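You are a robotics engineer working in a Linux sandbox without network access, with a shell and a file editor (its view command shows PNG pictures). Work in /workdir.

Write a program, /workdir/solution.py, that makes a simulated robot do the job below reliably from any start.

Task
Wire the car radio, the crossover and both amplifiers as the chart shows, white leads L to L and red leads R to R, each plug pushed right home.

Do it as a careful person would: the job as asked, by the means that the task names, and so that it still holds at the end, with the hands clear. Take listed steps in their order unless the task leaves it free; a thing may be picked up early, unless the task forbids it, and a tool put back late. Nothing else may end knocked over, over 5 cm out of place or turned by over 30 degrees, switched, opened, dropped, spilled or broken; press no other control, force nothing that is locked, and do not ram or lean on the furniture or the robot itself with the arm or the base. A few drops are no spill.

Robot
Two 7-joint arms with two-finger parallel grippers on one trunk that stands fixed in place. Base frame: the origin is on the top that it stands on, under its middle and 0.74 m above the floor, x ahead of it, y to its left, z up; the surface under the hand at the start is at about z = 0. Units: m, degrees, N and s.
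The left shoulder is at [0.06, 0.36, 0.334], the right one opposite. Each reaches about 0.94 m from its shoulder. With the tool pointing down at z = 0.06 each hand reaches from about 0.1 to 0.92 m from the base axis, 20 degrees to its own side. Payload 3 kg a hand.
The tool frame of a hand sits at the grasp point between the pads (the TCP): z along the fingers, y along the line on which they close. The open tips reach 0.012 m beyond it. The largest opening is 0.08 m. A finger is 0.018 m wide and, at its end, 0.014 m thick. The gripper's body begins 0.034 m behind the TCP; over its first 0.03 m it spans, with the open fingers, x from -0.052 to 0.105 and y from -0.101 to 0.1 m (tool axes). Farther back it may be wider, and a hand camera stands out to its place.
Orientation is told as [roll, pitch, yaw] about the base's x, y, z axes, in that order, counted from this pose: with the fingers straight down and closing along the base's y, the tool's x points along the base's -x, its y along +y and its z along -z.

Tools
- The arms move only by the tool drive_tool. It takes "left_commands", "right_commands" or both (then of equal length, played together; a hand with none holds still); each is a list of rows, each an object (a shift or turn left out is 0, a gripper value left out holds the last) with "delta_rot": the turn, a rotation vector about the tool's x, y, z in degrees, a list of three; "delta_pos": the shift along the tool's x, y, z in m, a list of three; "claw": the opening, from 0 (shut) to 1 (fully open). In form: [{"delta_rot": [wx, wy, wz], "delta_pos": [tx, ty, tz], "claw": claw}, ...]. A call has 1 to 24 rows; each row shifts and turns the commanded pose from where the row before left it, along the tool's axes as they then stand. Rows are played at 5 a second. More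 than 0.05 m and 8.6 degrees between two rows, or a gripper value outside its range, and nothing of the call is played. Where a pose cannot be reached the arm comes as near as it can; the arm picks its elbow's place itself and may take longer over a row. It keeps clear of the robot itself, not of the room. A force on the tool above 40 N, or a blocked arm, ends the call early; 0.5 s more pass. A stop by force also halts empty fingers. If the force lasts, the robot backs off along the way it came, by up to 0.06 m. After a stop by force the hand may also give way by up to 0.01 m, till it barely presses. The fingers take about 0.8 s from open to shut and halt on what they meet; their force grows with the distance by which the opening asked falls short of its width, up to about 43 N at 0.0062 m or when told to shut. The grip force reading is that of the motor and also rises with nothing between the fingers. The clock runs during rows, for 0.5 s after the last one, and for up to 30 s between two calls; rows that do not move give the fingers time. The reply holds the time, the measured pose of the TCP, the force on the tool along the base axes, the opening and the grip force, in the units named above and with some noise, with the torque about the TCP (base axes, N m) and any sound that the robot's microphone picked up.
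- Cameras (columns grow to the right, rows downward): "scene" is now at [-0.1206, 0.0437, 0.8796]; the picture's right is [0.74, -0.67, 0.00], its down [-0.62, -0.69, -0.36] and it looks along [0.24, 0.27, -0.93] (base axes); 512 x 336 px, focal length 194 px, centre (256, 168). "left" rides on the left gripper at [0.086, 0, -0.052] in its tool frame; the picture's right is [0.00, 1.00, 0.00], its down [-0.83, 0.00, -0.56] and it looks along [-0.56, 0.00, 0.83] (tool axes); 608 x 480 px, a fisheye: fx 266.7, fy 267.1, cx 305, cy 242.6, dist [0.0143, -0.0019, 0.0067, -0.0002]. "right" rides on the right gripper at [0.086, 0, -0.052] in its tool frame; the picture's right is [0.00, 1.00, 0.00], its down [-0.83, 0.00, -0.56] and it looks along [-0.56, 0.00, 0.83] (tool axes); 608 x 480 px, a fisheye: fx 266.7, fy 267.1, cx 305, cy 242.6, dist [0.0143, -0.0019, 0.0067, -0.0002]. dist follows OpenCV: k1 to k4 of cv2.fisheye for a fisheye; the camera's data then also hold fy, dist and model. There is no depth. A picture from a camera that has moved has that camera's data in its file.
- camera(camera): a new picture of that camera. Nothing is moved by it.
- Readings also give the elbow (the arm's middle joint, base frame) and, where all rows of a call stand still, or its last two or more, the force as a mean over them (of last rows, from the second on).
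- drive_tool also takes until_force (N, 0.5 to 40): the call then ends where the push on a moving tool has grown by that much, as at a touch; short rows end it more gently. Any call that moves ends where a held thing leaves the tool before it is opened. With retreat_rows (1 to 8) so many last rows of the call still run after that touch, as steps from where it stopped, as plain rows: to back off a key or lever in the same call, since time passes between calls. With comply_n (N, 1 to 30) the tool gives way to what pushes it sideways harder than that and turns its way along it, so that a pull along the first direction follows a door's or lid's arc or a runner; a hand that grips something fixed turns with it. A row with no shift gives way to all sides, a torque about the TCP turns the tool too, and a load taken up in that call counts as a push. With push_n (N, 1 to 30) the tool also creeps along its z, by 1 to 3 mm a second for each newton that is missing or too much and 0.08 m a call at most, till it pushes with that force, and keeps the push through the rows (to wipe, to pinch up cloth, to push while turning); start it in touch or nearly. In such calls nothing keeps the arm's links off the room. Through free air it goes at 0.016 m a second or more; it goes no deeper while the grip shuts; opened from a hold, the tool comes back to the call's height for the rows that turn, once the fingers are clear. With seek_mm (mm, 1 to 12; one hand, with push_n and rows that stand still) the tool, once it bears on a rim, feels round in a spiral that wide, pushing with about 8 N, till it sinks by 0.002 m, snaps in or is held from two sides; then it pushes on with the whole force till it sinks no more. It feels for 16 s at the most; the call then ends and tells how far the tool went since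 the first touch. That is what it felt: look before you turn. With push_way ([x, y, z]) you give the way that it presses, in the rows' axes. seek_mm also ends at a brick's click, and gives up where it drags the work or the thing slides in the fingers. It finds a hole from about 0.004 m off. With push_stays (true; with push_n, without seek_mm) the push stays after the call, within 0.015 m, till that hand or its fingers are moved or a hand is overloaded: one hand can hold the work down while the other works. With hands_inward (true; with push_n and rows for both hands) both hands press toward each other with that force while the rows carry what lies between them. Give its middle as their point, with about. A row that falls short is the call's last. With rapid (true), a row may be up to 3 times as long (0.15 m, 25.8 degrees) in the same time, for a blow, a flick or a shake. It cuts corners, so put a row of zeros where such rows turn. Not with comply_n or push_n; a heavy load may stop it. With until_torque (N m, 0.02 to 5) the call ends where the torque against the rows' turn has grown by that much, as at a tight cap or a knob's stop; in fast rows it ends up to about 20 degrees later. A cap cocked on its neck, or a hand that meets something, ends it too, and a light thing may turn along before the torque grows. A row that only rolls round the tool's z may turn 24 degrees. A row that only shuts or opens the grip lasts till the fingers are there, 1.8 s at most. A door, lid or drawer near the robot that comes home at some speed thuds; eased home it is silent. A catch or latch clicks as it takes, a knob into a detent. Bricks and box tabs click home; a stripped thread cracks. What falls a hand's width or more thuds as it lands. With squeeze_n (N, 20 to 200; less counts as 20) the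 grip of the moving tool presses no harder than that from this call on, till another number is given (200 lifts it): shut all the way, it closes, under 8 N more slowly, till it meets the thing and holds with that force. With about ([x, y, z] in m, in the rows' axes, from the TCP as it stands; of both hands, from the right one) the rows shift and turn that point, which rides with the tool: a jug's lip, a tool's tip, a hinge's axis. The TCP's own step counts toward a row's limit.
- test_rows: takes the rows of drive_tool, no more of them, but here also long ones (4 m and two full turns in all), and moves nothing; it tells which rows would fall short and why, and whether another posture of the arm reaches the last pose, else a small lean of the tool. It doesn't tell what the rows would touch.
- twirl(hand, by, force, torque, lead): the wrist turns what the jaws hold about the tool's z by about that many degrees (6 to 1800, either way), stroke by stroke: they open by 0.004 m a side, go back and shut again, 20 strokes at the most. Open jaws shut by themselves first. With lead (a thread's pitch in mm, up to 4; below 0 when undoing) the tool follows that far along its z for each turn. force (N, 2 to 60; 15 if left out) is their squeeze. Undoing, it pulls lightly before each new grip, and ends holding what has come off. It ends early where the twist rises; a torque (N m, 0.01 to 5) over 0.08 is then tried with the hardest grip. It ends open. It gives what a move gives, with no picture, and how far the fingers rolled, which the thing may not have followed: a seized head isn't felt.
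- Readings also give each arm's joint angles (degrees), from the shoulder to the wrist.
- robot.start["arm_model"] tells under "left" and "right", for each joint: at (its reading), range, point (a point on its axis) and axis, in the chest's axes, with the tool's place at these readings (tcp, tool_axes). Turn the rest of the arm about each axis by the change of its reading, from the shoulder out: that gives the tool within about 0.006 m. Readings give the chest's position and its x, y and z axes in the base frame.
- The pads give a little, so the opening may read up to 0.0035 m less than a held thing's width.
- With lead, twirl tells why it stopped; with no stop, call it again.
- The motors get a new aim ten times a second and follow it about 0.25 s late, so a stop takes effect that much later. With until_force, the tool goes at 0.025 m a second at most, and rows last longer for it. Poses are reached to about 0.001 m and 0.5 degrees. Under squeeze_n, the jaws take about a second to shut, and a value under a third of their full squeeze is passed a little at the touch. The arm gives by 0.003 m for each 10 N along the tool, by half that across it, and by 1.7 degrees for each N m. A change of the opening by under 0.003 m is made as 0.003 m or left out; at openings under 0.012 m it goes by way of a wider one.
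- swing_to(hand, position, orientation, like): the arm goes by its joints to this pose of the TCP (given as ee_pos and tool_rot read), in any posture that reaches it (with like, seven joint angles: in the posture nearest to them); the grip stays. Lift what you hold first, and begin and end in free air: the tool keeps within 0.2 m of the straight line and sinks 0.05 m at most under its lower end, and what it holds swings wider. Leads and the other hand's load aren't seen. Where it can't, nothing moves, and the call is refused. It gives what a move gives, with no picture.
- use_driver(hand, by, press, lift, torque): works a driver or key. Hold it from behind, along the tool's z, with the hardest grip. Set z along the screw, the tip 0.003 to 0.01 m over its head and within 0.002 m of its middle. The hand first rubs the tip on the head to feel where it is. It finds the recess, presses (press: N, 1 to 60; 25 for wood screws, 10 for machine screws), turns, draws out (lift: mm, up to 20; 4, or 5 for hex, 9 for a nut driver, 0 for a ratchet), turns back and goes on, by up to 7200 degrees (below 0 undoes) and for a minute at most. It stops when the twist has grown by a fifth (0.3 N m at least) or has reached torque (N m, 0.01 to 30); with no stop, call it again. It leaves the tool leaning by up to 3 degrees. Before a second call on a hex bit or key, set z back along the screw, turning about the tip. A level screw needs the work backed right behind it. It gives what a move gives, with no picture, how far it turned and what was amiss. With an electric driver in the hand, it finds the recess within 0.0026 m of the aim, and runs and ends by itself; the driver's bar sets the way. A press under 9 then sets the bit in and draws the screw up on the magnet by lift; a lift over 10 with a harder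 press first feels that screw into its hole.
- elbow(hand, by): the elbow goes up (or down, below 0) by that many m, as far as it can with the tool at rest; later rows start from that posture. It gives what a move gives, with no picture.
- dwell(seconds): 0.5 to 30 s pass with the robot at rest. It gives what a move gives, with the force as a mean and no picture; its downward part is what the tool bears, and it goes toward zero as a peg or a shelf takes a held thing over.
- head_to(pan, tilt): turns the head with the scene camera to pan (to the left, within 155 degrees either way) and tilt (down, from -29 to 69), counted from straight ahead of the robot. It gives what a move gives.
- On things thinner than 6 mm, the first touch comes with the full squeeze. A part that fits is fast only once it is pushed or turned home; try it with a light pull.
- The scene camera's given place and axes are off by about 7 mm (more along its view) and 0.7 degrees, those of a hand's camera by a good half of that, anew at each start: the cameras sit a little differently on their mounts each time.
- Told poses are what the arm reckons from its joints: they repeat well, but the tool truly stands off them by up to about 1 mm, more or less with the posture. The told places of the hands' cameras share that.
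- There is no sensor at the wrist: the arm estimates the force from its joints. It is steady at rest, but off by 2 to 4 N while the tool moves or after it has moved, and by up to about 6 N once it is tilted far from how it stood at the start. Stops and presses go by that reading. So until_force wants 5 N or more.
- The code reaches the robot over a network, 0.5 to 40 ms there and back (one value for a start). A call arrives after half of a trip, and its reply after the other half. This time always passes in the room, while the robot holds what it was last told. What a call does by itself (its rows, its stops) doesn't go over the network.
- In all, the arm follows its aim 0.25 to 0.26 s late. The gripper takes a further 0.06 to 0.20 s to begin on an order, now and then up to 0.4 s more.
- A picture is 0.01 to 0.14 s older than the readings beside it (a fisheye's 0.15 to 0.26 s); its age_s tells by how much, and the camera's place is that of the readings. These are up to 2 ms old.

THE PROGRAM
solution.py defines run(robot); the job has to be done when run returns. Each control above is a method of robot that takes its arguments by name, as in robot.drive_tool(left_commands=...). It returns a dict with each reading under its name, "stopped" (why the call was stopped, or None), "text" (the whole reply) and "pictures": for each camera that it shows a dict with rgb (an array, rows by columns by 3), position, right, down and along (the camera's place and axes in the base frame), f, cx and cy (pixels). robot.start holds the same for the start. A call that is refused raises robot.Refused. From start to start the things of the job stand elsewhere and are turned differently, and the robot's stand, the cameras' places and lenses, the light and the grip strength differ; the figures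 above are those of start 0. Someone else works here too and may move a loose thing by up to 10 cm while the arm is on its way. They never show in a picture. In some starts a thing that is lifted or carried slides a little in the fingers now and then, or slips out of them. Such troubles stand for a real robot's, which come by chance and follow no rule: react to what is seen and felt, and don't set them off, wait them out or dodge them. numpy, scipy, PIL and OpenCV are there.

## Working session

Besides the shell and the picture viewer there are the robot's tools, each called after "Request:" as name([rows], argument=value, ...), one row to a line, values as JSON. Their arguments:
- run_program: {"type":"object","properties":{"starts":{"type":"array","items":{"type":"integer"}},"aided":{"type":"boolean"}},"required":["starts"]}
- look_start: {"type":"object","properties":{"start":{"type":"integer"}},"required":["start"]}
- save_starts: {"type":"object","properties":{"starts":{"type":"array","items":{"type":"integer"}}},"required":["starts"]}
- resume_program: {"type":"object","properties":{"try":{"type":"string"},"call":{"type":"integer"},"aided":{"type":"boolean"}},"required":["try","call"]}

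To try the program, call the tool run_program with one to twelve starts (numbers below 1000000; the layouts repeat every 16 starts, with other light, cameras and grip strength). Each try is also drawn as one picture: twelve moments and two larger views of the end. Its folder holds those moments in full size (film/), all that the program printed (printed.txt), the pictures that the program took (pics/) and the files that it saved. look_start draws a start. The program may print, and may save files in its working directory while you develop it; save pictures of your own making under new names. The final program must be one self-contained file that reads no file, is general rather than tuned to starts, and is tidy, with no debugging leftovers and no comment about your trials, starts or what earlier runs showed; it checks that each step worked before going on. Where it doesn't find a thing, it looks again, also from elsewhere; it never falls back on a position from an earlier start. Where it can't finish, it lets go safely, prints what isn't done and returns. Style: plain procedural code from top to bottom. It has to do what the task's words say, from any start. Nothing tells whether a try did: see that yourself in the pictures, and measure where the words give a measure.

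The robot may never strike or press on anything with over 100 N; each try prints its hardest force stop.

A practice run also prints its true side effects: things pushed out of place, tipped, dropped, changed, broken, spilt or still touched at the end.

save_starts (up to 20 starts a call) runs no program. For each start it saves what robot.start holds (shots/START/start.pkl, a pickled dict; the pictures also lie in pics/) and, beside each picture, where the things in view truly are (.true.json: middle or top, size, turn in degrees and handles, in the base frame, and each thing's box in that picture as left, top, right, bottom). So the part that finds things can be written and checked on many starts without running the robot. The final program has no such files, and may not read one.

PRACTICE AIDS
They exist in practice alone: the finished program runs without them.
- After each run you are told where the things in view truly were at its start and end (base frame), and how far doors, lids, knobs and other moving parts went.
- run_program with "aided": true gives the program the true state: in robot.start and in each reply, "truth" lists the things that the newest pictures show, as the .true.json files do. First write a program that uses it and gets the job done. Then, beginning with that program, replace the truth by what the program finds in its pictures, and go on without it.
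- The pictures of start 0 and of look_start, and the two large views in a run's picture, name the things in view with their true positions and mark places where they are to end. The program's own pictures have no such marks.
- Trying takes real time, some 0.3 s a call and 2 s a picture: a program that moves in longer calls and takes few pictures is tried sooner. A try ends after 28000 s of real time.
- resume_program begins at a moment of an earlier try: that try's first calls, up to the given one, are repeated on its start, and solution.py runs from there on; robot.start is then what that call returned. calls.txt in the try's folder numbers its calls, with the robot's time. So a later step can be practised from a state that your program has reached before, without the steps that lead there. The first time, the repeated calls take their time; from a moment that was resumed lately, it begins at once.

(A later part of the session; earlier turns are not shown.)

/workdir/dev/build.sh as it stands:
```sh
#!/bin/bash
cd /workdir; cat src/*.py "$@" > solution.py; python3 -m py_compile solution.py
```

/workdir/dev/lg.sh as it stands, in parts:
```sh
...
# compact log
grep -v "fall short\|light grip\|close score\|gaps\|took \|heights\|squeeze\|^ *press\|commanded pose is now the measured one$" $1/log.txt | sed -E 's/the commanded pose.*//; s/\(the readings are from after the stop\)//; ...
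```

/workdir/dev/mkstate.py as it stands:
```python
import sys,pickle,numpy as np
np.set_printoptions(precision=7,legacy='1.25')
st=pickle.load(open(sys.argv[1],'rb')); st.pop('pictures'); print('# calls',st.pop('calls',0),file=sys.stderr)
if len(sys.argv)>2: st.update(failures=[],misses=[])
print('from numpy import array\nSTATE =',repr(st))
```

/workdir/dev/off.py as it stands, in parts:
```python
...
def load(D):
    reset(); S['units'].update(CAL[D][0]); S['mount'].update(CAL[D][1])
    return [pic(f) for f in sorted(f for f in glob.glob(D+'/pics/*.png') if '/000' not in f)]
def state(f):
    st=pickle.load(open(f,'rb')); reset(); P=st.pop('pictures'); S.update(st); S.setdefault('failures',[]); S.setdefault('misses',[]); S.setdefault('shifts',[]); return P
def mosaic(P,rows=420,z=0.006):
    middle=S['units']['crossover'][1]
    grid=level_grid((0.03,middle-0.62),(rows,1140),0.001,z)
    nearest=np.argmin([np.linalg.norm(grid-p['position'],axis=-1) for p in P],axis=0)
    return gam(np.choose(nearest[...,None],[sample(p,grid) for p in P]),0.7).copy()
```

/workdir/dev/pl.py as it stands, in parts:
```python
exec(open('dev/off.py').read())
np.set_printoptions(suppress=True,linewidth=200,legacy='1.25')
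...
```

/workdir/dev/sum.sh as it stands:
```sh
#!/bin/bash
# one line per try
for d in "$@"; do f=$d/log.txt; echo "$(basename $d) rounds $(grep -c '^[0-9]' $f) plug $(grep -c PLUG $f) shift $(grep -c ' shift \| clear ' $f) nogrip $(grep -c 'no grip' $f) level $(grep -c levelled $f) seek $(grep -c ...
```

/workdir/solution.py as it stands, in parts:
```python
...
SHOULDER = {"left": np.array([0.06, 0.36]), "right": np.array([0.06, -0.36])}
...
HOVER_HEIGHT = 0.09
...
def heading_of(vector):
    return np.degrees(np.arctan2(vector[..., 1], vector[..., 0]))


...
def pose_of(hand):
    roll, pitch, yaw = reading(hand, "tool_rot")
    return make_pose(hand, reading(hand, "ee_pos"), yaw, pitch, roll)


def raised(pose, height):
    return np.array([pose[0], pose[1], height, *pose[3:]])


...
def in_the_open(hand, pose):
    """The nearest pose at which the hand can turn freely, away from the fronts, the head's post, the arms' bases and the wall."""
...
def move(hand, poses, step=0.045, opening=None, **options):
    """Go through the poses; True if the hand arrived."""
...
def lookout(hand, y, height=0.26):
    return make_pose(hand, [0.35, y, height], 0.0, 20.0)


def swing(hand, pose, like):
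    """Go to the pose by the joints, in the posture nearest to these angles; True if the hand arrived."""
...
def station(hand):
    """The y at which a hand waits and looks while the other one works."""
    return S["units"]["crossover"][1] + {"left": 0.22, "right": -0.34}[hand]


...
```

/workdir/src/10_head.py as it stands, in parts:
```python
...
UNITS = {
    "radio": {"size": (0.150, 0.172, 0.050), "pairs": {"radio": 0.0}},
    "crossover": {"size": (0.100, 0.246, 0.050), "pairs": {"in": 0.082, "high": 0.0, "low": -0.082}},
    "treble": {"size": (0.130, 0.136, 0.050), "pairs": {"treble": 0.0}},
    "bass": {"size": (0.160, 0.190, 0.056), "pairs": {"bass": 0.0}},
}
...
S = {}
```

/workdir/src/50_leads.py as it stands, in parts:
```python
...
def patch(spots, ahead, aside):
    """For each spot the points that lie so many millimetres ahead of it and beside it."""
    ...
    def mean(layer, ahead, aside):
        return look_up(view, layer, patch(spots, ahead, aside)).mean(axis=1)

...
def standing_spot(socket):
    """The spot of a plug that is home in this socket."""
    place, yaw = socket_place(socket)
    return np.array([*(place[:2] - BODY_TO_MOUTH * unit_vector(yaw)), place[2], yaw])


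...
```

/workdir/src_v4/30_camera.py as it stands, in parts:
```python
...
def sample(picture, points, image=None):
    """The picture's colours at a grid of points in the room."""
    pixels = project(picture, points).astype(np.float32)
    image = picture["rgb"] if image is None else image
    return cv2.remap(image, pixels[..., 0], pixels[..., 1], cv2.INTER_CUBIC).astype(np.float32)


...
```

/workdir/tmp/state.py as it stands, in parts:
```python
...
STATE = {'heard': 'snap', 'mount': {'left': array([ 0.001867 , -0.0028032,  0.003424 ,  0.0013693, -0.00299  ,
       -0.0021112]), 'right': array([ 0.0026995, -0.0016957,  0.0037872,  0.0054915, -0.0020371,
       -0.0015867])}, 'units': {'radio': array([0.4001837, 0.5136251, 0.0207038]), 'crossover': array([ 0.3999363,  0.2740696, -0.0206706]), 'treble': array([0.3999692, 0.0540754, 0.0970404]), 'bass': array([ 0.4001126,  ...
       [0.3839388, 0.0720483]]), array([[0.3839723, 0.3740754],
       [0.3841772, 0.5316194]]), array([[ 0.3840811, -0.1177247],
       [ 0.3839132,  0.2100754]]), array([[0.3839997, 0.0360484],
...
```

Request:
run_program(starts=[42,46,36,38,39,41,43,44])

```text
start 42: the program did not end by itself; ended at 663 s after 429 calls; force stops 0; side effects: none; picture: runs/032_start42/film.png
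truly, at the start (base frame, m): white audio lead middle [0.239, 0.286, 0.003]; red audio lead middle [0.367, 0.263, 0.003]; red plug middle [0.346, 0.134, 0.006], turned -167.0 degrees; red plug middle [0.39, 0.134, 0.006], turned -12.0 degrees; white audio lead middle [0.303, 0.092, 0.003]; white plug middle [0.304, -0.04, 0.006], turned 8.0 degrees; white plug middle [0.347, -0.029, 0.006], turned 7.0 degrees; red audio lead middle [0.147, 0.125, 0.003]; red plug middle [0.119, -0.003, 0.006], turned -170.0 degrees; white audio lead middle [0.287, -0.253, 0.003]; white plug middle [0.261, -0.128, 0.006], turned -170.0 degrees; white plug middle [0.305, -0.121, 0.006], turned 2.0 degrees; red audio lead middle [0.277, -0.381, 0.004]; red plug middle [0.301, -0.249, 0.006], turned 166.0 degrees; red plug middle [0.342, -0.272, 0.006], turned -25.0 degrees
truly, at the end (base frame, m): white audio lead middle [0.263, 0.255, 0.015]; white plug middle [0.386, 0.174, 0.032], turned 87.0 degrees; white plug middle [0.386, 0.332, 0.032], turned 87.0 degrees; red audio lead middle [0.367, 0.263, 0.003]; red plug middle [0.346, 0.134, 0.006], turned -167.0 degrees; red plug middle [0.39, 0.134, 0.006], turned -12.0 degrees; white audio lead middle [0.269, -0.014, 0.014]; white plug middle [0.386, -0.128, 0.032], turned -79.0 degrees; white plug middle [0.386, 0.092, 0.031], turned -56.0 degrees; red audio lead middle [0.15, 0.127, 0.003]; red plug middle [0.081, 0.015, 0.006], turned -42.0 degrees; red plug middle [0.163, -0.005, 0.006], turned -36.0 degrees; white audio lead middle [0.243, -0.099, 0.005]; white plug middle [0.268, 0.013, 0.006], turned 171.0 degrees; white plug middle [0.321, 0.008, 0.007], turned 2.0 degrees; red audio lead middle [0.277, -0.131, 0.01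]

start 46: the program ran to its end; ended at 2416 s after 1249 calls; force stops 2, the hardest at 40 N; side effects: none; picture: runs/032_start46/film.png
truly, at the start (base frame, m): white audio lead middle [0.186, 0.466, 0.003]; white plug middle [0.206, 0.336, 0.006], turned 7.0 degrees; white plug middle [0.247, 0.35, 0.006], turned 6.0 degrees; red audio lead middle [0.375, 0.475, 0.003]; red plug middle [0.337, 0.36, 0.006], turned 159.0 degrees; red plug middle [0.376, 0.34, 0.006], turned -32.0 degrees; white audio lead middle [0.329, 0.175, 0.003]; white plug middle [0.331, 0.044, 0.006], turned -1.0 degrees; white plug middle [0.374, 0.052, 0.006], turned -2.0 degrees; red audio lead middle [0.22, 0.187, 0.003]; red plug middle [0.148, 0.078, 0.006], turned 169.0 degrees; red plug middle [0.188, 0.06, 0.006], turned -36.0 degrees; white audio lead middle [0.326, -0.076, 0.003]; white plug middle [0.236, 0.02, 0.006], turned 5.0 degrees; white plug middle [0.274, 0.043, 0.006], turned 23.0 degrees; red audio lead middle [0.309, -0.171, 0.004]
truly, at the end (base frame, m): white audio lead middle [0.262, 0.448, 0.016]; white plug middle [0.386, 0.374, 0.032], turned -70.0 degrees; white plug middle [0.386, 0.532, 0.032], turned -79.0 degrees; red audio lead middle [0.348, 0.412, 0.024]; red plug middle [0.386, 0.496, 0.032], turned -90.0 degrees; red plug middle [0.386, 0.338, 0.032], turned 104.0 degrees; white audio lead middle [0.28, 0.152, 0.037]; white plug middle [0.385, 0.072, 0.031], turned 62.0 degrees; white plug middle [0.386, 0.292, 0.032], turned -79.0 degrees; red audio lead middle [0.331, 0.168, 0.03]; red plug middle [0.385, 0.256, 0.031], turned 98.0 degrees; red plug middle [0.386, 0.036, 0.032], turned -91.0 degrees; white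 audio lead middle [0.352, 0.052, 0.02]; white plug middle [0.386, 0.21, 0.032], turned 97.0 degrees; white plug middle [0.386, -0.118, 0.032], turned -96.0 degrees; red audio lead middle [0.323, 0.002, 0.026]
All six leads are wired and every plug is home.

start 36: the program ran to its end; ended at 1893 s after 995 calls; force stops 0; side effects: none; picture: runs/032_start36/film.png
truly, at the start (base frame, m): white audio lead middle [0.237, 0.475, 0.003]; white plug middle [0.209, 0.347, 0.006], turned 92.0 degrees; white plug middle [0.253, 0.345, 0.006], turned -17.0 degrees; red audio lead middle [0.343, 0.454, 0.003]; red plug middle [0.341, 0.323, 0.006], turned -159.0 degrees; red plug middle [0.385, 0.33, 0.006], turned -4.0 degrees; white audio lead middle [0.298, 0.183, 0.003]; white plug middle [0.282, 0.053, 0.006], turned -9.0 degrees; white plug middle [0.326, 0.056, 0.006], turned -9.0 degrees; red audio lead middle [0.218, 0.29, 0.003]; red plug middle [0.201, 0.16, 0.006], turned -161.0 degrees; red plug middle [0.245, 0.162, 0.006], turned -14.0 degrees; white audio lead middle [0.205, -0.124, 0.003]; white plug middle [0.125, -0.021, 0.006], turned 26.0 degrees; white plug middle [0.164, 0.0, 0.006], turned 26.0 degrees; red audio lead middle [0.226, -0.053, 0.003]
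truly, at the end (base frame, m): white audio lead middle [0.275, 0.45, 0.018]; white plug middle [0.386, 0.374, 0.032], turned 89.0 degrees; white plug middle [0.386, 0.532, 0.032], turned -80.0 degrees; red audio lead middle [0.263, 0.418, 0.013]; red plug middle [0.386, 0.338, 0.032], turned -85.0 degrees; red plug middle [0.386, 0.496, 0.032], turned -69.0 degrees; white audio lead middle [0.293, 0.044, 0.017]; white plug middle [0.386, -0.118, 0.032], turned -73.0 degrees; white plug middle [0.386, 0.21, 0.032], turned -79.0 degrees; red audio lead middle [0.269, 0.155, 0.017]; red plug middle [0.386, 0.036, 0.032], turned 78.0 degrees; red plug middle [0.386, 0.256, 0.032], turned -85.0 degrees; white audio lead middle [0.34, 0.173, 0.03]; white plug middle [0.386, 0.292, 0.032], turned 88.0 degrees; white plug middle [0.386, 0.072, 0.032], turned 88.0 degrees; red audio lead middle [0.299, 0.004, 0.013]
All six leads are wired and every plug is home.

start 38: the program ran to its end; ended at 1795 s after 935 calls; force stops 0; side effects: none; picture: runs/032_start38/film.png
truly, at the start (base frame, m): white audio lead middle [0.215, 0.293, 0.003]; red audio lead middle [0.331, 0.306, 0.003]; red plug middle [0.308, 0.177, 0.006], turned -32.0 degrees; white audio lead middle [0.376, 0.064, 0.003]; white plug middle [0.347, -0.056, 0.006], turned -29.0 degrees; white plug middle [0.389, -0.069, 0.006], turned -23.0 degrees; red audio lead middle [0.124, 0.005, 0.003]; white audio lead middle [0.209, -0.316, 0.003]; red audio lead middle [0.295, -0.345, 0.003]; red plug middle [0.332, -0.223, 0.006], turned 172.0 degrees; red plug middle [0.366, -0.235, 0.006], turned -36.0 degrees
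truly, at the end (base frame, m): white audio lead middle [0.289, 0.266, 0.023]; white plug middle [0.386, 0.174, 0.032], turned 78.0 degrees; white plug middle [0.386, 0.332, 0.032], turned -90.0 degrees; red audio lead middle [0.285, 0.256, 0.024]; red plug middle [0.386, 0.139, 0.032], turned 83.0 degrees; red plug middle [0.386, 0.296, 0.032], turned 58.0 degrees; white audio lead middle [0.276, -0.04, 0.024]; white plug middle [0.386, -0.128, 0.031], turned 83.0 degrees; white plug middle [0.386, 0.092, 0.032], turned -84.0 degrees; red audio lead middle [0.269, -0.053, 0.016]; red plug middle [0.386, -0.164, 0.032], turned 80.0 degrees; red plug middle [0.386, 0.056, 0.032], turned -85.0 degrees; white audio lead middle [0.291, -0.152, 0.023]; white plug middle [0.386, 0.01, 0.032], turned 95.0 degrees; white plug middle [0.386, -0.318, 0.032], turned -139.0 degrees; red audio lead middle [0.297, -0.189, 0.028]
All six leads are wired and every plug is home.

start 39: the program ran to its end; ended at 2587 s after 1245 calls; force stops 2, the hardest at 40 N; side effects: none; picture: runs/032_start39/film.png
truly, at the start (base frame, m): white audio lead middle [0.337, 0.587, 0.003]; white plug middle [0.305, 0.46, 0.006], turned -17.0 degrees; white plug middle [0.349, 0.456, 0.006], turned -22.0 degrees; red audio lead middle [0.359, 0.498, 0.004]; red plug middle [0.324, 0.375, 0.006], turned -165.0 degrees; red plug middle [0.367, 0.366, 0.006], turned -169.0 degrees; white audio lead middle [0.373, 0.175, 0.004]; white plug middle [0.344, 0.063, 0.006], turned 167.0 degrees; white plug middle [0.382, 0.042, 0.006], turned -30.0 degrees; red audio lead middle [0.263, 0.19, 0.003]; red plug middle [0.263, 0.059, 0.006], turned -22.0 degrees; white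 audio lead middle [0.201, -0.085, 0.003]; red audio lead middle [0.341, -0.182, 0.003]; red plug middle [0.334, -0.052, 0.006], turned 176.0 degrees; red plug middle [0.378, -0.057, 0.006], turned -18.0 degrees
truly, at the end (base frame, m): white audio lead middle [0.298, 0.473, 0.035]; white plug middle [0.386, 0.374, 0.032], turned 88.0 degrees; white plug middle [0.386, 0.532, 0.032], turned 90.0 degrees; red audio lead middle [0.269, 0.399, 0.014]; red plug middle [0.386, 0.338, 0.032], turned -88.0 degrees; red plug middle [0.386, 0.496, 0.032], turned -137.0 degrees; white audio lead middle [0.302, 0.054, 0.017]; white plug middle [0.386, -0.118, 0.032], turned 85.0 degrees; white plug middle [0.386, 0.21, 0.032], turned 84.0 degrees; red audio lead middle [0.331, 0.166, 0.017]; red plug middle [0.386, 0.036, 0.032], turned -76.0 degrees; red plug middle [0.386, 0.256, 0.032], turned 92.0 degrees; white audio lead middle [0.271, 0.186, 0.016]; white plug middle [0.386, 0.292, 0.032], turned 94.0 degrees; white plug middle [0.386, 0.072, 0.032], turned -90.0 degrees; red audio lead middle [0.3, 0.013, 0.024]
All six leads are wired and every plug is home.

start 41: the program ran to its end; ended at 1525 s after 781 calls; force stops 1, the hardest at 40 N; side effects: none; picture: runs/032_start41/film.png
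truly, at the start (base frame, m): white audio lead middle [0.212, 0.227, 0.004]; white plug middle [0.135, 0.122, 0.006], turned 101.0 degrees; white plug middle [0.174, 0.101, 0.006], turned -51.0 degrees; red audio lead middle [0.378, 0.305, 0.003]; red plug middle [0.341, 0.199, 0.006], turned 148.0 degrees; red plug middle [0.375, 0.171, 0.006], turned -44.0 degrees; white audio lead middle [0.359, 0.014, 0.003]; white plug middle [0.323, -0.112, 0.006], turned -18.0 degrees; white plug middle [0.366, -0.116, 0.006], turned -19.0 degrees; red audio lead middle [0.14, 0.1, 0.003]; red plug middle [0.104, -0.026, 0.006], turned -170.0 degrees; red plug middle [0.147, -0.031, 0.006], turned -26.0 degrees; white audio lead middle [0.24, -0.255, 0.003]; white plug middle [0.215, -0.127, 0.006], turned -12.0 degrees; white plug middle [0.259, -0.126, 0.006], turned -12.0 degrees; red audio lead middle [0.357, -0.367, 0.003]
truly, at the end (base frame, m): white audio lead middle [0.359, 0.229, 0.023]; white plug middle [0.386, 0.174, 0.032], turned 89.0 degrees; white plug middle [0.386, 0.331, 0.032], turned 92.0 degrees; red audio lead middle [0.297, 0.165, 0.019]; red plug middle [0.386, 0.138, 0.032], turned -82.0 degrees; red plug middle [0.386, 0.296, 0.031], turned -37.0 degrees; white audio lead middle [0.27, -0.008, 0.015]; white plug middle [0.386, -0.128, 0.032], turned -80.0 degrees; white plug middle [0.386, 0.092, 0.032], turned -85.0 degrees; red audio lead middle [0.359, -0.051, 0.033]; red plug middle [0.386, -0.164, 0.032], turned 90.0 degrees; red plug middle [0.386, 0.056, 0.032], turned 57.0 degrees; white audio lead middle [0.294, -0.158, 0.015]; white plug middle [0.386, 0.01, 0.032], turned -96.0 degrees; white plug middle [0.386, -0.318, 0.032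], turned -95.0 degrees; red audio lead middle [0.295, -0.184, 0.015]
All six leads are wired and every plug is home.

start 43: the program ran to its end; ended at 2112 s after 1110 calls; force stops 1, the hardest at 40 N; side effects: none; picture: runs/032_start43/film.png
truly, at the start (base frame, m): white audio lead middle [0.105, 0.12, 0.003]; red audio lead middle [0.352, 0.263, 0.003]; red plug middle [0.286, 0.155, 0.006], turned 155.0 degrees; red plug middle [0.323, 0.132, 0.006], turned -37.0 degrees; white audio lead middle [0.216, 0.075, 0.003]; white plug middle [0.265, -0.046, 0.006], turned 0.0 degrees; red audio lead middle [0.297, 0.054, 0.003]; red plug middle [0.304, -0.065, 0.006], turned 179.0 degrees; red plug middle [0.347, -0.07, 0.006], turned -13.0 degrees; white audio lead middle [0.322, -0.311, 0.007]; white plug middle [0.263, -0.196, 0.006], turned 14.0 degrees; white plug middle [0.305, -0.182, 0.006], turned 17.0 degrees; red audio lead middle [0.283, -0.403, 0.003]; red plug middle [0.313, -0.276, 0.006], turned 159.0 degrees; red plug middle [0.354, -0.293, 0.006], turned -32.0 degrees
truly, at the end (base frame, m): white audio lead middle [0.296, 0.192, 0.029]; white plug middle [0.386, 0.124, 0.032], turned 90.0 degrees; white plug middle [0.386, 0.282, 0.032], turned -90.0 degrees; red audio lead middle [0.265, 0.157, 0.014]; red plug middle [0.386, 0.088, 0.032], turned 104.0 degrees; red plug middle [0.386, 0.246, 0.032], turned 73.0 degrees; white audio lead middle [0.299, -0.206, 0.027]; white plug middle [0.386, -0.368, 0.032], turned -90.0 degrees; white plug middle [0.386, -0.04, 0.033], turned 91.0 degrees; red audio lead middle [0.272, -0.114, 0.015]; red plug middle [0.386, -0.214, 0.032], turned -70.0 degrees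; red plug middle [0.386, 0.006, 0.032], turned -83.0 degrees; white audio lead middle [0.308, -0.083, 0.028]; white plug middle [0.386, 0.041, 0.032], turned -89.0 degrees; white plug middle [0.386, -0.178, 0.032], turned -94.0 degrees; red audio lead middle [0.327, -0.229, 0.031]
All six leads are wired and every plug is home.

start 44: the program ran to its end; ended at 3532 s after 2026 calls; force stops 0; side effects: none; picture: runs/032_start44/film.png
truly, at the start (base frame, m): white audio lead middle [0.244, 0.485, 0.004]; white plug middle [0.185, 0.366, 0.006], turned 159.0 degrees; white plug middle [0.226, 0.358, 0.006], turned 166.0 degrees; red audio lead middle [0.279, 0.496, 0.004]; red plug middle [0.275, 0.369, 0.006], turned 178.0 degrees; red plug middle [0.319, 0.368, 0.006], turned 2.0 degrees; white audio lead middle [0.439, 0.209, 0.045]; white plug middle [0.352, 0.145, 0.006], turned 145.0 degrees; white plug middle [0.386, 0.118, 0.006], turned -52.0 degrees; red audio lead middle [0.199, 0.223, 0.003]; red plug middle [0.134, 0.109, 0.006], turned 173.0 degrees; red plug middle [0.176, 0.094, 0.006], turned -32.0 degrees; white audio lead middle [0.1, -0.09, 0.003]; white plug middle [0.147, 0.031, 0.006], turned -25.0 degrees; red audio lead middle [0.324, -0.207, 0.003]; red plug middle [0.341, -0.078, 0.006], turned 165.0 degrees
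truly, at the end (base frame, m): white audio lead middle [0.264, 0.444, 0.019]; white plug middle [0.386, 0.532, 0.032], turned 90.0 degrees; white plug middle [0.386, 0.374, 0.032], turned -151.0 degrees; red audio lead middle [0.293, 0.439, 0.015]; red plug middle [0.386, 0.339, 0.032], turned 87.0 degrees; red plug middle [0.386, 0.496, 0.032], turned 91.0 degrees; white audio lead middle [0.294, 0.044, 0.015]; white plug middle [0.386, -0.118, 0.032], turned 87.0 degrees; white plug middle [0.386, 0.21, 0.032], turned -89.0 degrees; red audio lead middle [0.316, 0.162, 0.027]; red plug middle [0.386, 0.037, 0.032], turned -94.0 degrees; red plug middle [0.386, 0.256, 0.032], turned -91.0 degrees; white audio lead middle [0.269, 0.18, 0.018]; white plug middle [0.386, 0.292, 0.032], turned 93.0 degrees; white plug middle [0.386, 0.072, 0.032], turned -95.0 degrees; red audio lead middle [0.294, 0.009, 0.016]
All six leads are wired and every plug is home.
```

```bash
cd /workdir; dev/sum.sh runs/032_*; awk 'NR%12==1' tmp/memlog.txt | head -16; sort -k3 -n tmp/memlog.txt | head -3; ls -la --time-style=full-iso runs/032_start42 | tail -4 | cut -c24-90; tail -3 runs/032_start42/calls.txt; tail -4 runs/032_start42/log.txt | cut -c1-250
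```

```text
032_start36 rounds 26 plug 16 shift 9 nogrip 1 level 4 seek 5 pop 0 thud 0 stop40 0 carry 0 shake 0 mend 0 arm 0 | All six leads are wired and every plug is home.
032_start38 rounds 29 plug 13 shift 12 nogrip 3 level 0 seek 1 pop 1 thud 0 stop40 0 carry 1 shake 0 mend 1 arm 0 | All six leads are wired and every plug is home.
032_start39 rounds 40 plug 14 shift 25 nogrip 4 level 4 seek 0 pop 0 thud 0 stop40 2 carry 0 shake 0 mend 0 arm 1 | All six leads are wired and every plug is home.
032_start41 rounds 23 plug 12 shift 7 nogrip 0 level 1 seek 0 pop 0 thud 0 stop40 1 carry 0 shake 0 mend 1 arm 0 | All six leads are wired and every plug is home.
032_start42 rounds 12 plug 7 shift 6 nogrip 3 level 0 seek 1 pop 0 thud 0 stop40 0 carry 0 shake 0 mend 0 arm 0 | 
032_start43 rounds 35 plug 13 shift 20 nogrip 2 level 1 seek 1 pop 1 thud 0 stop40 1 carry 0 shake 0 mend 0 arm 0 | All six leads are wired and every plug is home.
032_start44 rounds 76 plug 18 shift 10 nogrip 1 level 11 seek 1 pop 3 thud 0 stop40 0 carry 1 shake 0 mend 22 arm 0 | All six leads are wired and every plug is home.
032_start46 rounds 38 plug 18 shift 19 nogrip 3 level 4 seek 2 pop 1 thud 0 stop40 2 carry 2 shake 0 mend 0 arm 0 | All six leads are wired and every plug is home.
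09:59:13 390 3594 21 
10:01:13 2331 1653 21 15 4 3 337 15 4 3 313 15 4 3 337 15 4 3 251 15 4 3 342 15 4 3 251 15 4 3 297 15 4 3 251 
10:03:14 3051 933 21 15 4 3 444 15 4 3 385 15 4 3 366 15 4 3 403 15 4 3 363 15 4 3 393 15 4 3 357 15 4 3 363 
10:05:14 3536 448 21 15 4 3 513 15 4 3 469 15 4 3 461 15 4 3 480 15 4 3 411 15 4 3 457 15 4 3 357 15 4 3 428 
10:07:15 3810 174 21 14 4 3 541 14 4 3 527 14 4 3 436 14 4 3 504 14 4 3 488 14 4 3 541 14 4 3 353 14 4 3 442 
10:13:08 3576 408 19 11 11 0 0 510 11 0 0 423 11 0 0 494 11 0 0 516 11 0 0 521 11 0 0 360 11 0 0 457 
10:15:08 3670 314 19 11 0 0 504 11 0 0 426 11 0 0 494 11 0 0 507 11 0 0 598 11 0 0 345 11 0 0 504 
10:17:09 3661 323 19 11 0 0 512 11 0 0 466 11 0 0 481 11 0 0 436 11 0 0 598 11 0 0 370 11 0 0 497 
10:19:09 3623 361 19 11 0 0 477 11 0 0 454 11 0 0 505 11 0 0 407 11 0 0 598 11 0 0 430 11 0 0 428 
10:21:10 3579 405 19 11 0 0 477 11 0 0 450 11 0 0 488 11 0 0 387 11 0 0 598 11 0 0 441 11 0 0 423 
10:23:10 3516 468 19 11 0 0 477 11 0 0 375 11 0 0 488 11 0 0 394 11 0 0 598 11 0 0 453 11 0 0 426 
10:25:11 3538 445 19 11 0 0 477 11 0 0 378 11 0 0 488 11 0 0 399 11 0 0 598 11 0 0 457 11 0 0 434 
10:27:12 3205 779 19 11 0 0 477 11 0 0 488 11 0 0 439 11 0 0 581 11 0 0 457 11 0 0 451 
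10:29:12 3199 784 19 11 0 0 477 11 0 0 488 11 0 0 421 11 0 0 563 11 0 0 457 11 0 0 460 
10:31:13 2755 1229 19 11 11 0 0 488 11 0 0 421 11 0 0 563 11 0 0 457 11 0 0 478 
10:33:13 2690 1293 19 11 0 0 488 11 0 0 435 11 0 0 563 11 0 0 457 11 0 0 409 
10:08:25 3979 5 18 9 0 0 562 9 0 0 510 9 0 0 415 9 0 0 476 9 0 0 466 9 0 0 502 9 0 0 341 9 0 0 450 
10:09:48 3972 12 19 9 0 0 562 9 0 0 514 9 0 0 401 9 0 0 480 11 0 0 469 11 0 0 501 11 0 0 345 11 0 0 455 
10:08:15 3956 28 19 11 3 2 570 11 3 2 495 11 3 2 416 11 3 2 489 11 3 2 479 11 3 2 514 11 3 2 354 11 3 2 461 
nt 3507271 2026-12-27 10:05:54.485101487 +0000 state09.pkl
nt 3507370 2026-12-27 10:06:23.818096717 +0000 state10.pkl
nt 3507404 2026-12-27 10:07:37.308201395 +0000 state11.pkl
nt 3507503 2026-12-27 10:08:05.426134634 +0000 state12.pkl
427 639.5 s dwell
428 639.6 s camera
429 663.0 s swing_to
    heights 0.0032 [3. 3. 3. 3. 3. 3. 3. 3.]
    close score 0.41
    no grip [0.0001 0.0017 0.0024] 0.0025
    gaps trew:-1.2 higw:-0.2 radw:-0.5 inw:-1.2 lowr:-0.5
```

```bash
cd /workdir && grep -B3 -A2 "ARM PRESS" runs/032_start39/log.txt | cut -c1-330; echo; awk '/^2[6-9] |^[3-7][0-9] /{p=1} p' runs/032_start44/log.txt | grep -v "close score\|light grip\|took\|heights\|^ *press\|levelled" | sed -E 's/ \| .*//; s/\.0([],])/\1/g; s/  +/ /g' | awk '/^[0-9]/{if (NF<=4) {printf "%s:",$1; next}} /gaps/{o=""; for(i=2;i<=NF;i++){split($i,a,":"); if (a[2]=="NONE"||a[2]>1.0||a[2]<-1.9) o=o" "$i}; printf "%s\n", o; next} {print}' | cut -c1-170 | head -120
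```

```text
    close score 0.63
      ! call 313 t=545.7 drive_tool stopped in row 7 (left hand): the force on the tool passed its limit at 40 N (the readings are from after the stop); the commanded
    took cord moved by [-0.6  1.4  0.  15. ] 0.0027
      ! call 330 t=596.8 swing_to ARM PRESS 42 [0.1621, 0.5828, 0.1201] [0.3502, -0.0648, 0.2588] [19.5, 26.6, -88.4, 155.2, 37.4, 75.6, -24.8] [46.8, -8.9, -6.4, 138.3, 13.0, 66.5, 34.0]
      ! call 330 t=596.8 swing_to stopped (left hand): the arm was blocked (hand on something outside); the commanded pose is now the measured one
    gaps trer:0.2 higr:0.5 loww:0.0 basw:0.5

26: inr:2.8 basr:2.5 lowr:2.0 basw:2.0 loww:2.0 trer:2.0 higr:2.3 trew:1.8 higw:1.8
27: put right ('in', 'red') True
 push -8.3:5 -8.0:9 -8.0:12 -7.9:17
 basr:2.3 lowr:2.3 basw:2.0 trer:2.0 trew:1.8
28: inr:2.5 basr:2.0 lowr:2.0 basw:1.8 loww:1.8 trer:2.0 higr:2.3 trew:1.5 higw:2.0 inw:2.5
29: put right ('low', 'red') True
 push -8.8:5 -8.7:10 -8.7:16
 basr:2.3 basw:2.0 trer:1.8
30: basr:1.8 basw:1.8 trer:1.8 trew:1.5
31: put right ('bass', 'white') True
 push -8.7:5 -8.7:10 -8.7:14 -8.6:19
 basr:2.3 basw:2.0 trer:2.0 trew:2.0
32: inr:2.0 basr:2.5 lowr:2.0 basw:2.0 loww:1.8 trer:2.3 higr:2.0 trew:1.8 higw:2.0
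33: put right ('low', 'white') True
 push -8.2:5 -8.2:11 -8.2:17
 basr:2.3 lowr:2.8 basw:2.0 loww:2.0 trer:1.8 trew:1.8
34: inr:2.3 basr:2.5 lowr:2.0 basw:2.3 loww:1.8 trer:2.0 higr:2.0 trew:1.5 higw:1.8 inw:2.5
35: put right ('treble', 'red') True
 push -8.7:5 -8.6:7 -8.6:13 -8.5:19
 basr:2.0 basw:2.0 trer:1.5 trew:1.2
36: basr:2.3 lowr:2.0 basw:1.8 loww:1.2 trer:2.0 trew:1.8
37: put right ('treble', 'white') True
 push -9.4:5 -9.4:11 -9.3:17
 basr:2.5 basw:2.0 trer:2.3 trew:1.8
38: inr:2.3 basr:2.3 lowr:2.0 basw:2.3 loww:2.0 trer:2.0 higr:1.8 trew:1.5 higw:2.0
39: put right ('high', 'red') True
 push -8.4:5 -8.4:11 -8.3:17
 basr:1.8 lowr:1.5 basw:1.8 trer:1.8 trew:1.2
40: basr:2.0 basw:1.8 trer:2.0 trew:1.8
41: put right ('bass', 'red') True
 push -12.4:2 -12.4:9 -11.5:14 -9.0:13 -8.6:18 -8.5:25
 basr:2.3 lowr:2.3 basw:2.0 trer:1.8 trew:1.2
42: basr:2.3 lowr:12.8 basw:1.8 trer:2.0 trew:1.5
43: put right ('low', 'red') True
 push -14.5:5 -13.6:8 -12.8:11 -8.6:6 -8.6:11 -8.6:17
 basr:3.0 basw:2.0 loww:3.0 trer:2.3 trew:1.8
44: inr:2.3 basr:2.3 lowr:2.3 basw:2.0 loww:2.3 trer:2.0 higr:2.5 trew:1.5 higw:2.0
45: put right ('high', 'white') True
 push -9.2:4 -9.1:10 -9.1:13 -9.1:18
 basr:2.0 basw:2.0 loww:1.8 trer:2.0 trew:1.5
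46: inr:2.8 basr:2.5 lowr:2.3 basw:1.8 loww:2.3 trer:2.0 higr:2.8 trew:1.8 higw:2.3 inw:2.8
47: put right ('in', 'white') True
 push -8.4:5 -8.4:10 -8.3:16
 basr:2.5 lowr:1.5 basw:2.0 trer:1.8 trew:1.5
48: basr:2.3 lowr:1.8 basw:2.3 loww:2.0 trer:2.0 trew:1.8
49: put right ('bass', 'white') True
 push -12.3:2 -11.7:8 -10.8:13 -7.1:9 -6.3:12 -6.2:17 -6.2:23
 basr:2.3 basw:2.0 trer:2.0 trew:2.0
50: inr:2.3 basr:2.5 lowr:2.3 basw:2.0 loww:2.0 trer:2.0 higr:2.0 trew:1.5 higw:2.3
51: put right ('in', 'red') True
 push -12.4:3 -12.4:9 -12.0:13 -9.6:15 -8.9:18 -8.9:23
 basr:2.3 lowr:12.8 basw:2.3 trer:2.0 trew:1.8
52: basr:2.5 basw:2.0 trer:2.3 trew:2.0
53: put right ('treble', 'red') True
 push -13.3:6 -13.2:9 -12.3:14 -9.8:16 -9.2:18 -9.1:25
 basr:2.5 lowr:2.5 basw:2.0 trer:1.5
54: basr:2.5 lowr:12.5 basw:2.0 trer:1.8 trew:1.5
55: put right ('treble', 'white') True
 push -12.4:6 -12.3:13 -11.2:13 -9.1:15 -9.1:19 -9.0:25
 basr:2.3 basw:2.0 loww:13.8 trer:2.0 trew:2.0
56: inr:2.8 basr:2.3 lowr:2.5 basw:1.8 loww:2.0 trer:1.8 higr:2.0 trew:1.5 higw:2.5
57: put right ('low', 'white') True
 push -12.2:6 -12.2:10 -11.0:14 -9.6:14 -8.6:18 -8.6:24
 basr:2.3 lowr:1.5 basw:1.8 trer:1.8 trew:1.5
58: basr:2.3 basw:2.0 trer:2.3 trew:2.0
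59: put right ('bass', 'red') True
 ! call 1604 t=2821.6 drive_tool heard pop
 basw:2.3 trer:2.0 trew:1.5
60 t=2844 c=1623 in=11 right plug b0.00 [0.344, -0.154, 0.017, -51] [0, 0, 0, 8] cost 0.7 PLUG bass/red [0.36, -0.15, 0.18]
 ! call 1630 t=2863.8 drive_tool stopped in row 2 (right hand): the held thing left the tool; the commanded pose is now the measured one
 carry ended stopped in row 2 (right hand): the held thing left the tool; the commanded pose is now the measured one [ 0.348 -0.159 0.085 8.3 0.2 -50.9 ] 0.0
 lowr:11.0 basw:2.3 trer:2.0 trew:1.8
61 t=2892 c=1648 in=11 right cord b0.19 [0.233, 0.011, 0.012, -34.8] [0, 0, 0, 0] cost 3.9 shift bass/red [0.16, 0.12, 25.2]
 inr:2.5 lowr:1.8 basw:2.3 loww:1.8 trer:2.3 higr:2.3 trew:1.8 higw:2.0 inw:2.0
62 t=2946 c=1674 in=11 right plug b0.00 [0.356, 0.131, 0.014, -3.6] [0, 0, 0, 0] cost 0.1 PLUG bass/red [0.36, -0.15, 0.18]
 push -13.2:1 -11.1:0 -9.3:0 -7.9:3 -7.1:4 -6.2:8 -4.7:11 -3.8:14 0.0:8*
 basw:2.0 trer:1.8 basr:2.0
63: lowr:2.3 basw:1.8 trer:2.0 trew:1.5 basr:2.3
64: inr:3.0 lowr:2.0 basw:2.3 loww:2.0 trer:2.0 higr:2.0 trew:1.5 higw:2.0 inw:2.5 basr:2.3
65: put right ('high', 'red') True
 push -12.3:3 -12.3:9 -11.6:13 -9.6:14 -9.3:18 -9.2:23
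 basw:2.3 trer:1.8 trew:1.5 basr:2.5
66: lowr:11.2 basw:1.8 trer:1.8 trew:1.8 basr:2.0
67: put right ('bass', 'white') True
 ! call 1798 t=3158.3 drive_tool heard pop
 loww:1.5 trer:2.3 trew:2.3 basr:2.3
68 t=3189 c=1818 in=11 left cord b0.09 [0.327, -0.081, 0.012, -26.983] [0, 15, 0, 0] cost 2.3 shift bass/white [0.22, 0.02, 3.02]
 loww:10.2 trer:1.2 basr:2.0
69 t=3236 c=1843 in=11 right plug b0.00 [0.309, 0.009, 0.014, 10.8] [0, 0, 0, 0] cost 0.1 PLUG bass/white [0.36, -0.12, 0.18]
 push -13.6:2* -13.6:7* -13.6:14*
 trer:1.8 trew:-2.0 basr:2.3 basw:2.0
70: inr:2.5 lowr:2.0 loww:1.8 trer:2.0 higr:2.5 trew:1.8 higw:2.5 inw:2.8 basr:2.3 basw:2.0
71: inr:2.5 lowr:2.3 loww:2.0 trer:2.3 higr:2.3 trew:1.8 higw:2.3 basr:2.5 basw:2.0
72: put right ('high', 'white') True
 push -12.7:6 -12.7:9 -12.1:14 -9.4:15 -9.2:19 -9.2:24
 lowr:1.8 trer:1.8 trew:1.5 basr:2.0 basw:1.5
73: trer:2.3 trew:2.3 basr:2.8 basw:2.3
74: put right ('treble', 'red') True
 ! call 1970 t=3452.1 drive_tool heard pop
 trew:1.2 basr:2.3 basw:2.0
75 t=3481 c=1989 in=11 left plug b0.00 [0.344, 0.034, 0.016, -31.2] [0, 0, 0, 5] cost 0.6 PLUG treble/red [0.36, 0.04, 0.26]
 push -14.1:0 -13.4:4 -11.7:5 -11.2:9 -10.1:9 -9.0:13 -4.9:8* -4.9:12*
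 lowr:1.5 trew:2.0 basr:2.5 basw:2.5 trer:2.3
76:
```

```bash
cd /workdir && grep -B8 -A4 "ARM PRESS" runs/032_start39/log.txt | cut -c1-260 | grep -v "gaps"; grep "elbow" runs/032_start39/log.txt | cut -c1-200; sed -n 318,332p runs/032_start39/calls.txt | tr '\n' ';'; grep -h "elbow to wall" runs/03[12]*/log.txt | awk '{print $9}' | sort -n | head -5 | tr '\n' ' '; ls runs/032_start39/film; cat runs/032_start39/printed.txt
```

```text
    close score 1.26
    took plug moved by [2.  0.3 0.  0.6] 0.0107
    push -14.6:0 -12.5:0 -10.9:1 -9.7:2 -9.1:6 -7.7:7 -6.7:8 -3.0:5* -2.3:8* -2.2:13*
9 t=531 c=308 in=4 left cord b0.26 [0.335, 0.682, 0.012, 23.0] [0.0, 0.0, 0.0, 0.0] cost 3.2 shift radio/white [0.1, 0.67, 83.0] | w20/231 w6/185 w8/185 r48/210 r3/190 r6/190
    close score 0.63
      ! call 313 t=545.7 drive_tool stopped in row 7 (left hand): the force on the tool passed its limit at 40 N (the readings are from after the stop); the commanded
    took cord moved by [-0.6  1.4  0.  15. ] 0.0027
      ! call 330 t=596.8 swing_to ARM PRESS 42 [0.1621, 0.5828, 0.1201] [0.3502, -0.0648, 0.2588] [19.5, 26.6, -88.4, 155.2, 37.4, 75.6, -24.8] [46.8, -8.9, -6.4, 138.3, 13.0, 66.5, 34.0]
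      ! call 330 t=596.8 swing_to stopped (left hand): the arm was blocked (hand on something outside); the commanded pose is now the measured one
10 t=601 c=334 in=4 left cord b0.19 [0.104, 0.655, 0.012, -74.2] [0.0, 0.0, 0.0, 0.0] cost 3.2 shift in/red [0.16, 0.66, -44.2] | w21/233 w5/169 w5/169 r80/170 r9/163 r7/163
    close score 0.33
318 581.9 s drive_tool;319 583.9 s drive_tool;320 585.5 s swing_to;321 586.5 s dwell;322 586.6 s camera;323 588.6 s swing_to;324 589.6 s dwell;325 589.7 s camera;326 591.9 s swing_to;327 593.0 s dwell;328 593.0 s camera;329 594.2 s drive_tool;330 596.8 s swing_to;331 600.6 s drive_tool;332 601.6 s dwell;0.091 00_0s.png
01_48s.png
02_140s.png
03_241s.png
04_392s.png
05_627s.png
06_879s.png
07_1148s.png
08_1419s.png
09_1765s.png
10_2192s.png
11_2587s.png
All six leads are wired and every plug is home.
```

```bash
cd /workdir && cat > tmp/eg.py <<'E'
exec(open('dev/off.py').read())
np.set_printoptions(suppress=True,linewidth=200,legacy='1.25')
rows=[]
def unit_of(s): return next(n for n in UNITS if s[0] in UNITS[n]['pairs'])
for f in sys.argv[1:]:
    P=state(f)
    for k,p in enumerate(P):
      for s in S['plugged']:
        spot=standing_spot(s); w=(0.3/np.linalg.norm(spot[:3]-p['position']))**3
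        along=np.arange(-4.0,20.0,0.25)
        strip=sample(p,patch(spot[None],along,(-3,-1,1,3)).reshape(4,-1,3)).mean(axis=0)
        sig=strip[:,0]-strip[:,1] if s[1]=='red' else strip[:,2]
        g=13.5-along[12+np.correlate(sig,[1.]*12+[-1.]*12).argmax()]
        top=spot.copy(); top[2]=UNITS[unit_of(s)]['size'][2]
        al=np.arange(8.0,26.0,0.25)
        st=np.median(sample(p,patch(top[None],al,range(-24,25,4)).reshape(13,-1,3)).max(-1),axis=0)
        c=np.correlate(st,[-1.]*8+[1.]*8); e=16-al[8+c.argmax()]
        rows.append((f.split('/')[1],k,p['camera'],s,unit_of(s),w,g,e,c.max()/8))
pickle.dump(rows,open('tmp/eg.pkl','wb'))
E
python3 tmp/eg.py $(for d in runs/029_* runs/031_* runs/032_*; do ls $d/state*.pkl | tail -4; done) && cat > tmp/eg2.py <<'E'
import pickle,numpy as np
R=pickle.load(open('tmp/eg.pkl','rb'))
for run in sorted({r[0] for r in R}):
    t=run
    for cam in ('left','right'):
        r=[x for x in R if x[0]==run and x[2]==cam and x[5]>0.6 and x[1]>0]
        if r: g=np.array([x[6] for x in r]); e=np.array([x[7] for x in r]); t+='  | %s g %.1f e %.1f g-e %.1f'%(cam[0],np.median(g),np.median(e),np.median(g-e))
    print(t)
for u in ('radio','crossover','treble','bass'):
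  for c in ('white','red'):
    r=[x for x in R if x[4]==u and x[3][1]==c and x[5]>0.6 and x[1]>0]
    g=np.array([x[6] for x in r]); e=np.array([x[7] for x in r])
    print(u,c,len(r),'g',np.percentile(g,[2,16,50,84,98]).round(1),'g-e',np.percentile(g-e,[2,16,50,84,98]).round(1),'contrast',np.percentile([x[8] for x in r],[2,50]).round())
E
python3 tmp/eg2.py
```

```text
029_start23  | l g -0.2 e -0.2 g-e 0.0  | r g -0.5 e 0.0 g-e -0.5
029_start24  | l g 0.5 e 0.5 g-e -0.2  | r g -1.0 e -1.0 g-e 0.0
029_start26  | l g -0.2 e -0.2 g-e 0.0  | r g 0.5 e 0.5 g-e 0.0
029_start28  | l g 0.2 e 0.2 g-e 0.0  | r g -0.8 e -0.9 g-e 0.0
029_start30  | l g 0.0 e 0.0 g-e 0.0  | r g -0.2 e 0.0 g-e 0.0
029_start31  | l g -0.2 e 0.0 g-e -0.1  | r g -0.8 e -0.2 g-e -0.5
031_start32  | l g 0.0 e -0.2 g-e 0.2  | r g 0.0 e 0.5 g-e -0.2
031_start33  | l g 0.0 e 0.0 g-e 0.0  | r g -0.2 e -0.2 g-e 0.1
031_start34  | l g -1.0 e -0.5 g-e -0.2  | r g 0.0 e 0.0 g-e 0.0
031_start35  | l g -0.8 e -1.0 g-e 0.2  | r g 0.2 e 0.2 g-e -0.2
031_start37  | l g 0.0 e 0.2 g-e -0.4  | r g -1.0 e -0.8 g-e -0.2
031_start40  | l g -1.0 e -0.8 g-e -0.5  | r g 0.5 e 0.5 g-e 0.0
031_start42  | l g -0.5 e -0.5 g-e 0.0  | r g -1.0 e -0.8 g-e -0.2
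031_start46  | l g 0.2 e 0.2 g-e 0.0  | r g 0.2 e 0.5 g-e -0.2
032_start36  | l g 0.2 e 0.5 g-e -0.2  | r g 0.0 e 0.2 g-e -0.2
032_start38  | l g 0.2 e 0.8 g-e 0.0  | r g -0.8 e -0.5 g-e 0.0
032_start39  | l g -0.2 e -0.1 g-e 0.0  | r g 0.6 e 1.1 g-e -0.5
032_start41  | l g 0.1 e 0.2 g-e 0.0  | r g 0.0 e 0.2 g-e -0.2
032_start42  | l g -0.2 e -0.5 g-e 0.0  | r g -0.8 e -0.5 g-e -0.2
032_start43  | l g 0.4 e 0.2 g-e 0.0  | r g -0.2 e -0.2 g-e 0.2
032_start44  | l g -0.2 e -0.2 g-e 0.0  | r g 2.5 e 2.2 g-e 0.2
032_start46  | l g -0.2 e -0.5 g-e 0.2  | r g 0.0 e 0.0 g-e 0.0
radio white 81 g [-1.6 -0.8 -0.2  0.5  1. ] g-e [-1.2 -0.8 -0.2  0.   0.6] contrast [20. 29.]
radio red 76 g [-1.2 -0.5  0.   0.8  3.4] g-e [-1.  -0.5 -0.1  0.5  2.9] contrast [19. 34.]
crossover white 253 g [-1.5 -1.  -0.2  0.2  1. ] g-e [-1.  -0.5  0.   0.5  2. ] contrast [ 8. 23.]
crossover red 253 g [-1.2 -0.5  0.   0.5  1.5] g-e [-0.7  0.   0.2  1.   2.5] contrast [ 8. 20.]
treble white 109 g [-1.2 -1.  -0.2  0.2  2.1] g-e [-1.  -0.8 -0.2  0.   0.5] contrast [38. 55.]
treble red 85 g [-1.  -0.8  0.   0.4  2.3] g-e [-0.8 -0.5 -0.2  0.   0.2] contrast [41. 59.]
bass white 70 g [-1.4 -0.5  0.   0.5  2.3] g-e [-1.  -0.8 -0.5  0.   0.4] contrast [34. 43.]
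bass red 75 g [-1.  -0.5  0.2  0.8  2.5] g-e [-0.8 -0.5  0.   0.2  1. ] contrast [36. 45.]
```

```bash
cd /workdir && cp solution.py tmp/sol_debug_keep.py && python3 dev/mkstate.py runs/032_start39/state09.pkl > tmp/state.py && cat > tmp/sw.py <<'E'
def run(robot):
    S.update(STATE); S.update(robot=robot, reply=robot.start)
    def st(tag):
        r=S["reply"]; print(tag, r["left_ee_pos"], r["left_tool_rot"], r["left_joint angles"], r["left_elbow"], r["stopped"])
    st("start")
    here = pose_of("left")
    move("left", [raised(here, max(here[2], HOVER_HEIGHT)), in_the_open("left", raised(here, 0.17))]); st("lifted")
    goal = lookout("left", station("left"))
    turn = -heading_of(goal[:2] - SHOULDER["left"])
    swing("left", goal, [turn, -15.0, 0.0, 140.0, 0.0, 60.0, turn]); st("swung"); print(S["reply"]["text"][:900])
    robot.camera(camera="scene"); robot.camera(camera="left")
E
dev/build.sh tmp/state.py tmp/sw.py
```

```text
# calls 308
```

Request:
resume_program(try="032_start39", call=327)

```text
start 39: the program ran to its end; ended at 598 s after 4 calls; force stops 2, the hardest at 40 N; side effects: none; picture: runs/033_start39/film.png
truly, at the start (base frame, m): white audio lead middle [0.337, 0.587, 0.003]; white plug middle [0.305, 0.46, 0.006], turned -17.0 degrees; white plug middle [0.349, 0.456, 0.006], turned -22.0 degrees; red audio lead middle [0.359, 0.498, 0.004]; red plug middle [0.324, 0.375, 0.006], turned -165.0 degrees; red plug middle [0.367, 0.366, 0.006], turned -169.0 degrees; white audio lead middle [0.373, 0.175, 0.004]; white plug middle [0.344, 0.063, 0.006], turned 167.0 degrees; white plug middle [0.382, 0.042, 0.006], turned -30.0 degrees; red audio lead middle [0.263, 0.19, 0.003]; red plug middle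 [0.263, 0.059, 0.006], turned -22.0 degrees; white audio lead middle [0.201, -0.085, 0.003]; red audio lead middle [0.341, -0.182, 0.003]; red plug middle [0.334, -0.052, 0.006], turned 176.0 degrees; red plug middle [0.378, -0.057, 0.006], turned -18.0 degrees
truly, at the end (base frame, m): white audio lead middle [0.177, 0.644, 0.005]; white plug middle [0.239, 0.513, 0.006], turned 13.0 degrees; white plug middle [0.333, 0.663, 0.006], turned 84.0 degrees; red audio lead middle [0.169, 0.645, 0.003]; red plug middle [0.213, 0.503, 0.006], turned 29.0 degrees; red plug middle [0.29, 0.595, 0.006], turned 37.0 degrees; white audio lead middle [0.305, 0.059, 0.021]; white plug middle [0.386, -0.118, 0.032], turned 82.0 degrees; white plug middle [0.386, 0.21, 0.032], turned 91.0 degrees; red audio lead middle [0.329, 0.164, 0.025]; red plug middle [0.386, 0.036, 0.032], turned -90.0 degrees; red plug middle [0.386, 0.256, 0.032], turned 84.0 degrees; white audio lead middle [0.2, -0.087, 0.003]; white plug middle [0.122, 0.019, 0.006], turned -17.0 degrees; white plug middle [0.161, 0.036, 0.006], turned -103.0 degrees; red audio lead middle [0.341, -0.182, 0.003]
start [0.1004, 0.6634, 0.0901] [-0.3, 0.2, 83.4] [24.8, 39.0, -86.8, 165.4, 75.6, 40.9, -49.0] [0.2779, 0.3501, 0.577] None
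lifted [0.1007, 0.6636, 0.1705] [-0.4, 0.1, 83.3] [42.0, 50.2, -111.4, 167.2, 60.1, 56.1, -40.4] [0.2769, 0.2671, 0.559] None
swung [0.3501, 0.4945, 0.26] [-0.1, 20.0, 0.0] [-13.7, -23.6, -7.2, 151.7, -10.0, 71.0, -14.9] [0.007, 0.3581, 0.6559] None
clock: 598.0
left_ee_pos: [0.3501, 0.4945, 0.26]
left_tool_rot: [-0.1, 20.0, 0.0]
left_force: [2.2, -0.6, -0.2]
left_wrist_torque: [-0.06, 0.24, -0.05]
left_width: 0.0504
left_gripper_force: 0.0
left_joint angles: [-13.7, -23.6, -7.2, 151.7, -10.0, 71.0, -14.9]
left_elbow: [0.007, 0.3581, 0.6559]
right_ee_pos: [0.3504, -0.0656, 0.2597]
right_tool_rot: [0.0, 20.0, -0.2]
right_force: [-1.0, 0.8, -2.3]
right_wrist_torque: [0.01, 0.14, 0.23]
right_width: 0.0221
right_gripper_force: 0.1
right_joint angles: [46.8, -9.0, -6.5, 138.3, 12.9, 66.6, 33.9]
right_elbow: [0.089, -0.343, 0.6592]
chest position: [0.0001, -0.0001, 0.3339]
chest axes: [[1.0, 0.0, 0.0], [0.0, 1.0, 0.0], [0.0, 0.0, 1.0]]
head pan, tilt: [11.6, 64.8]
stops so far: 2, the hardest at 40 N
```

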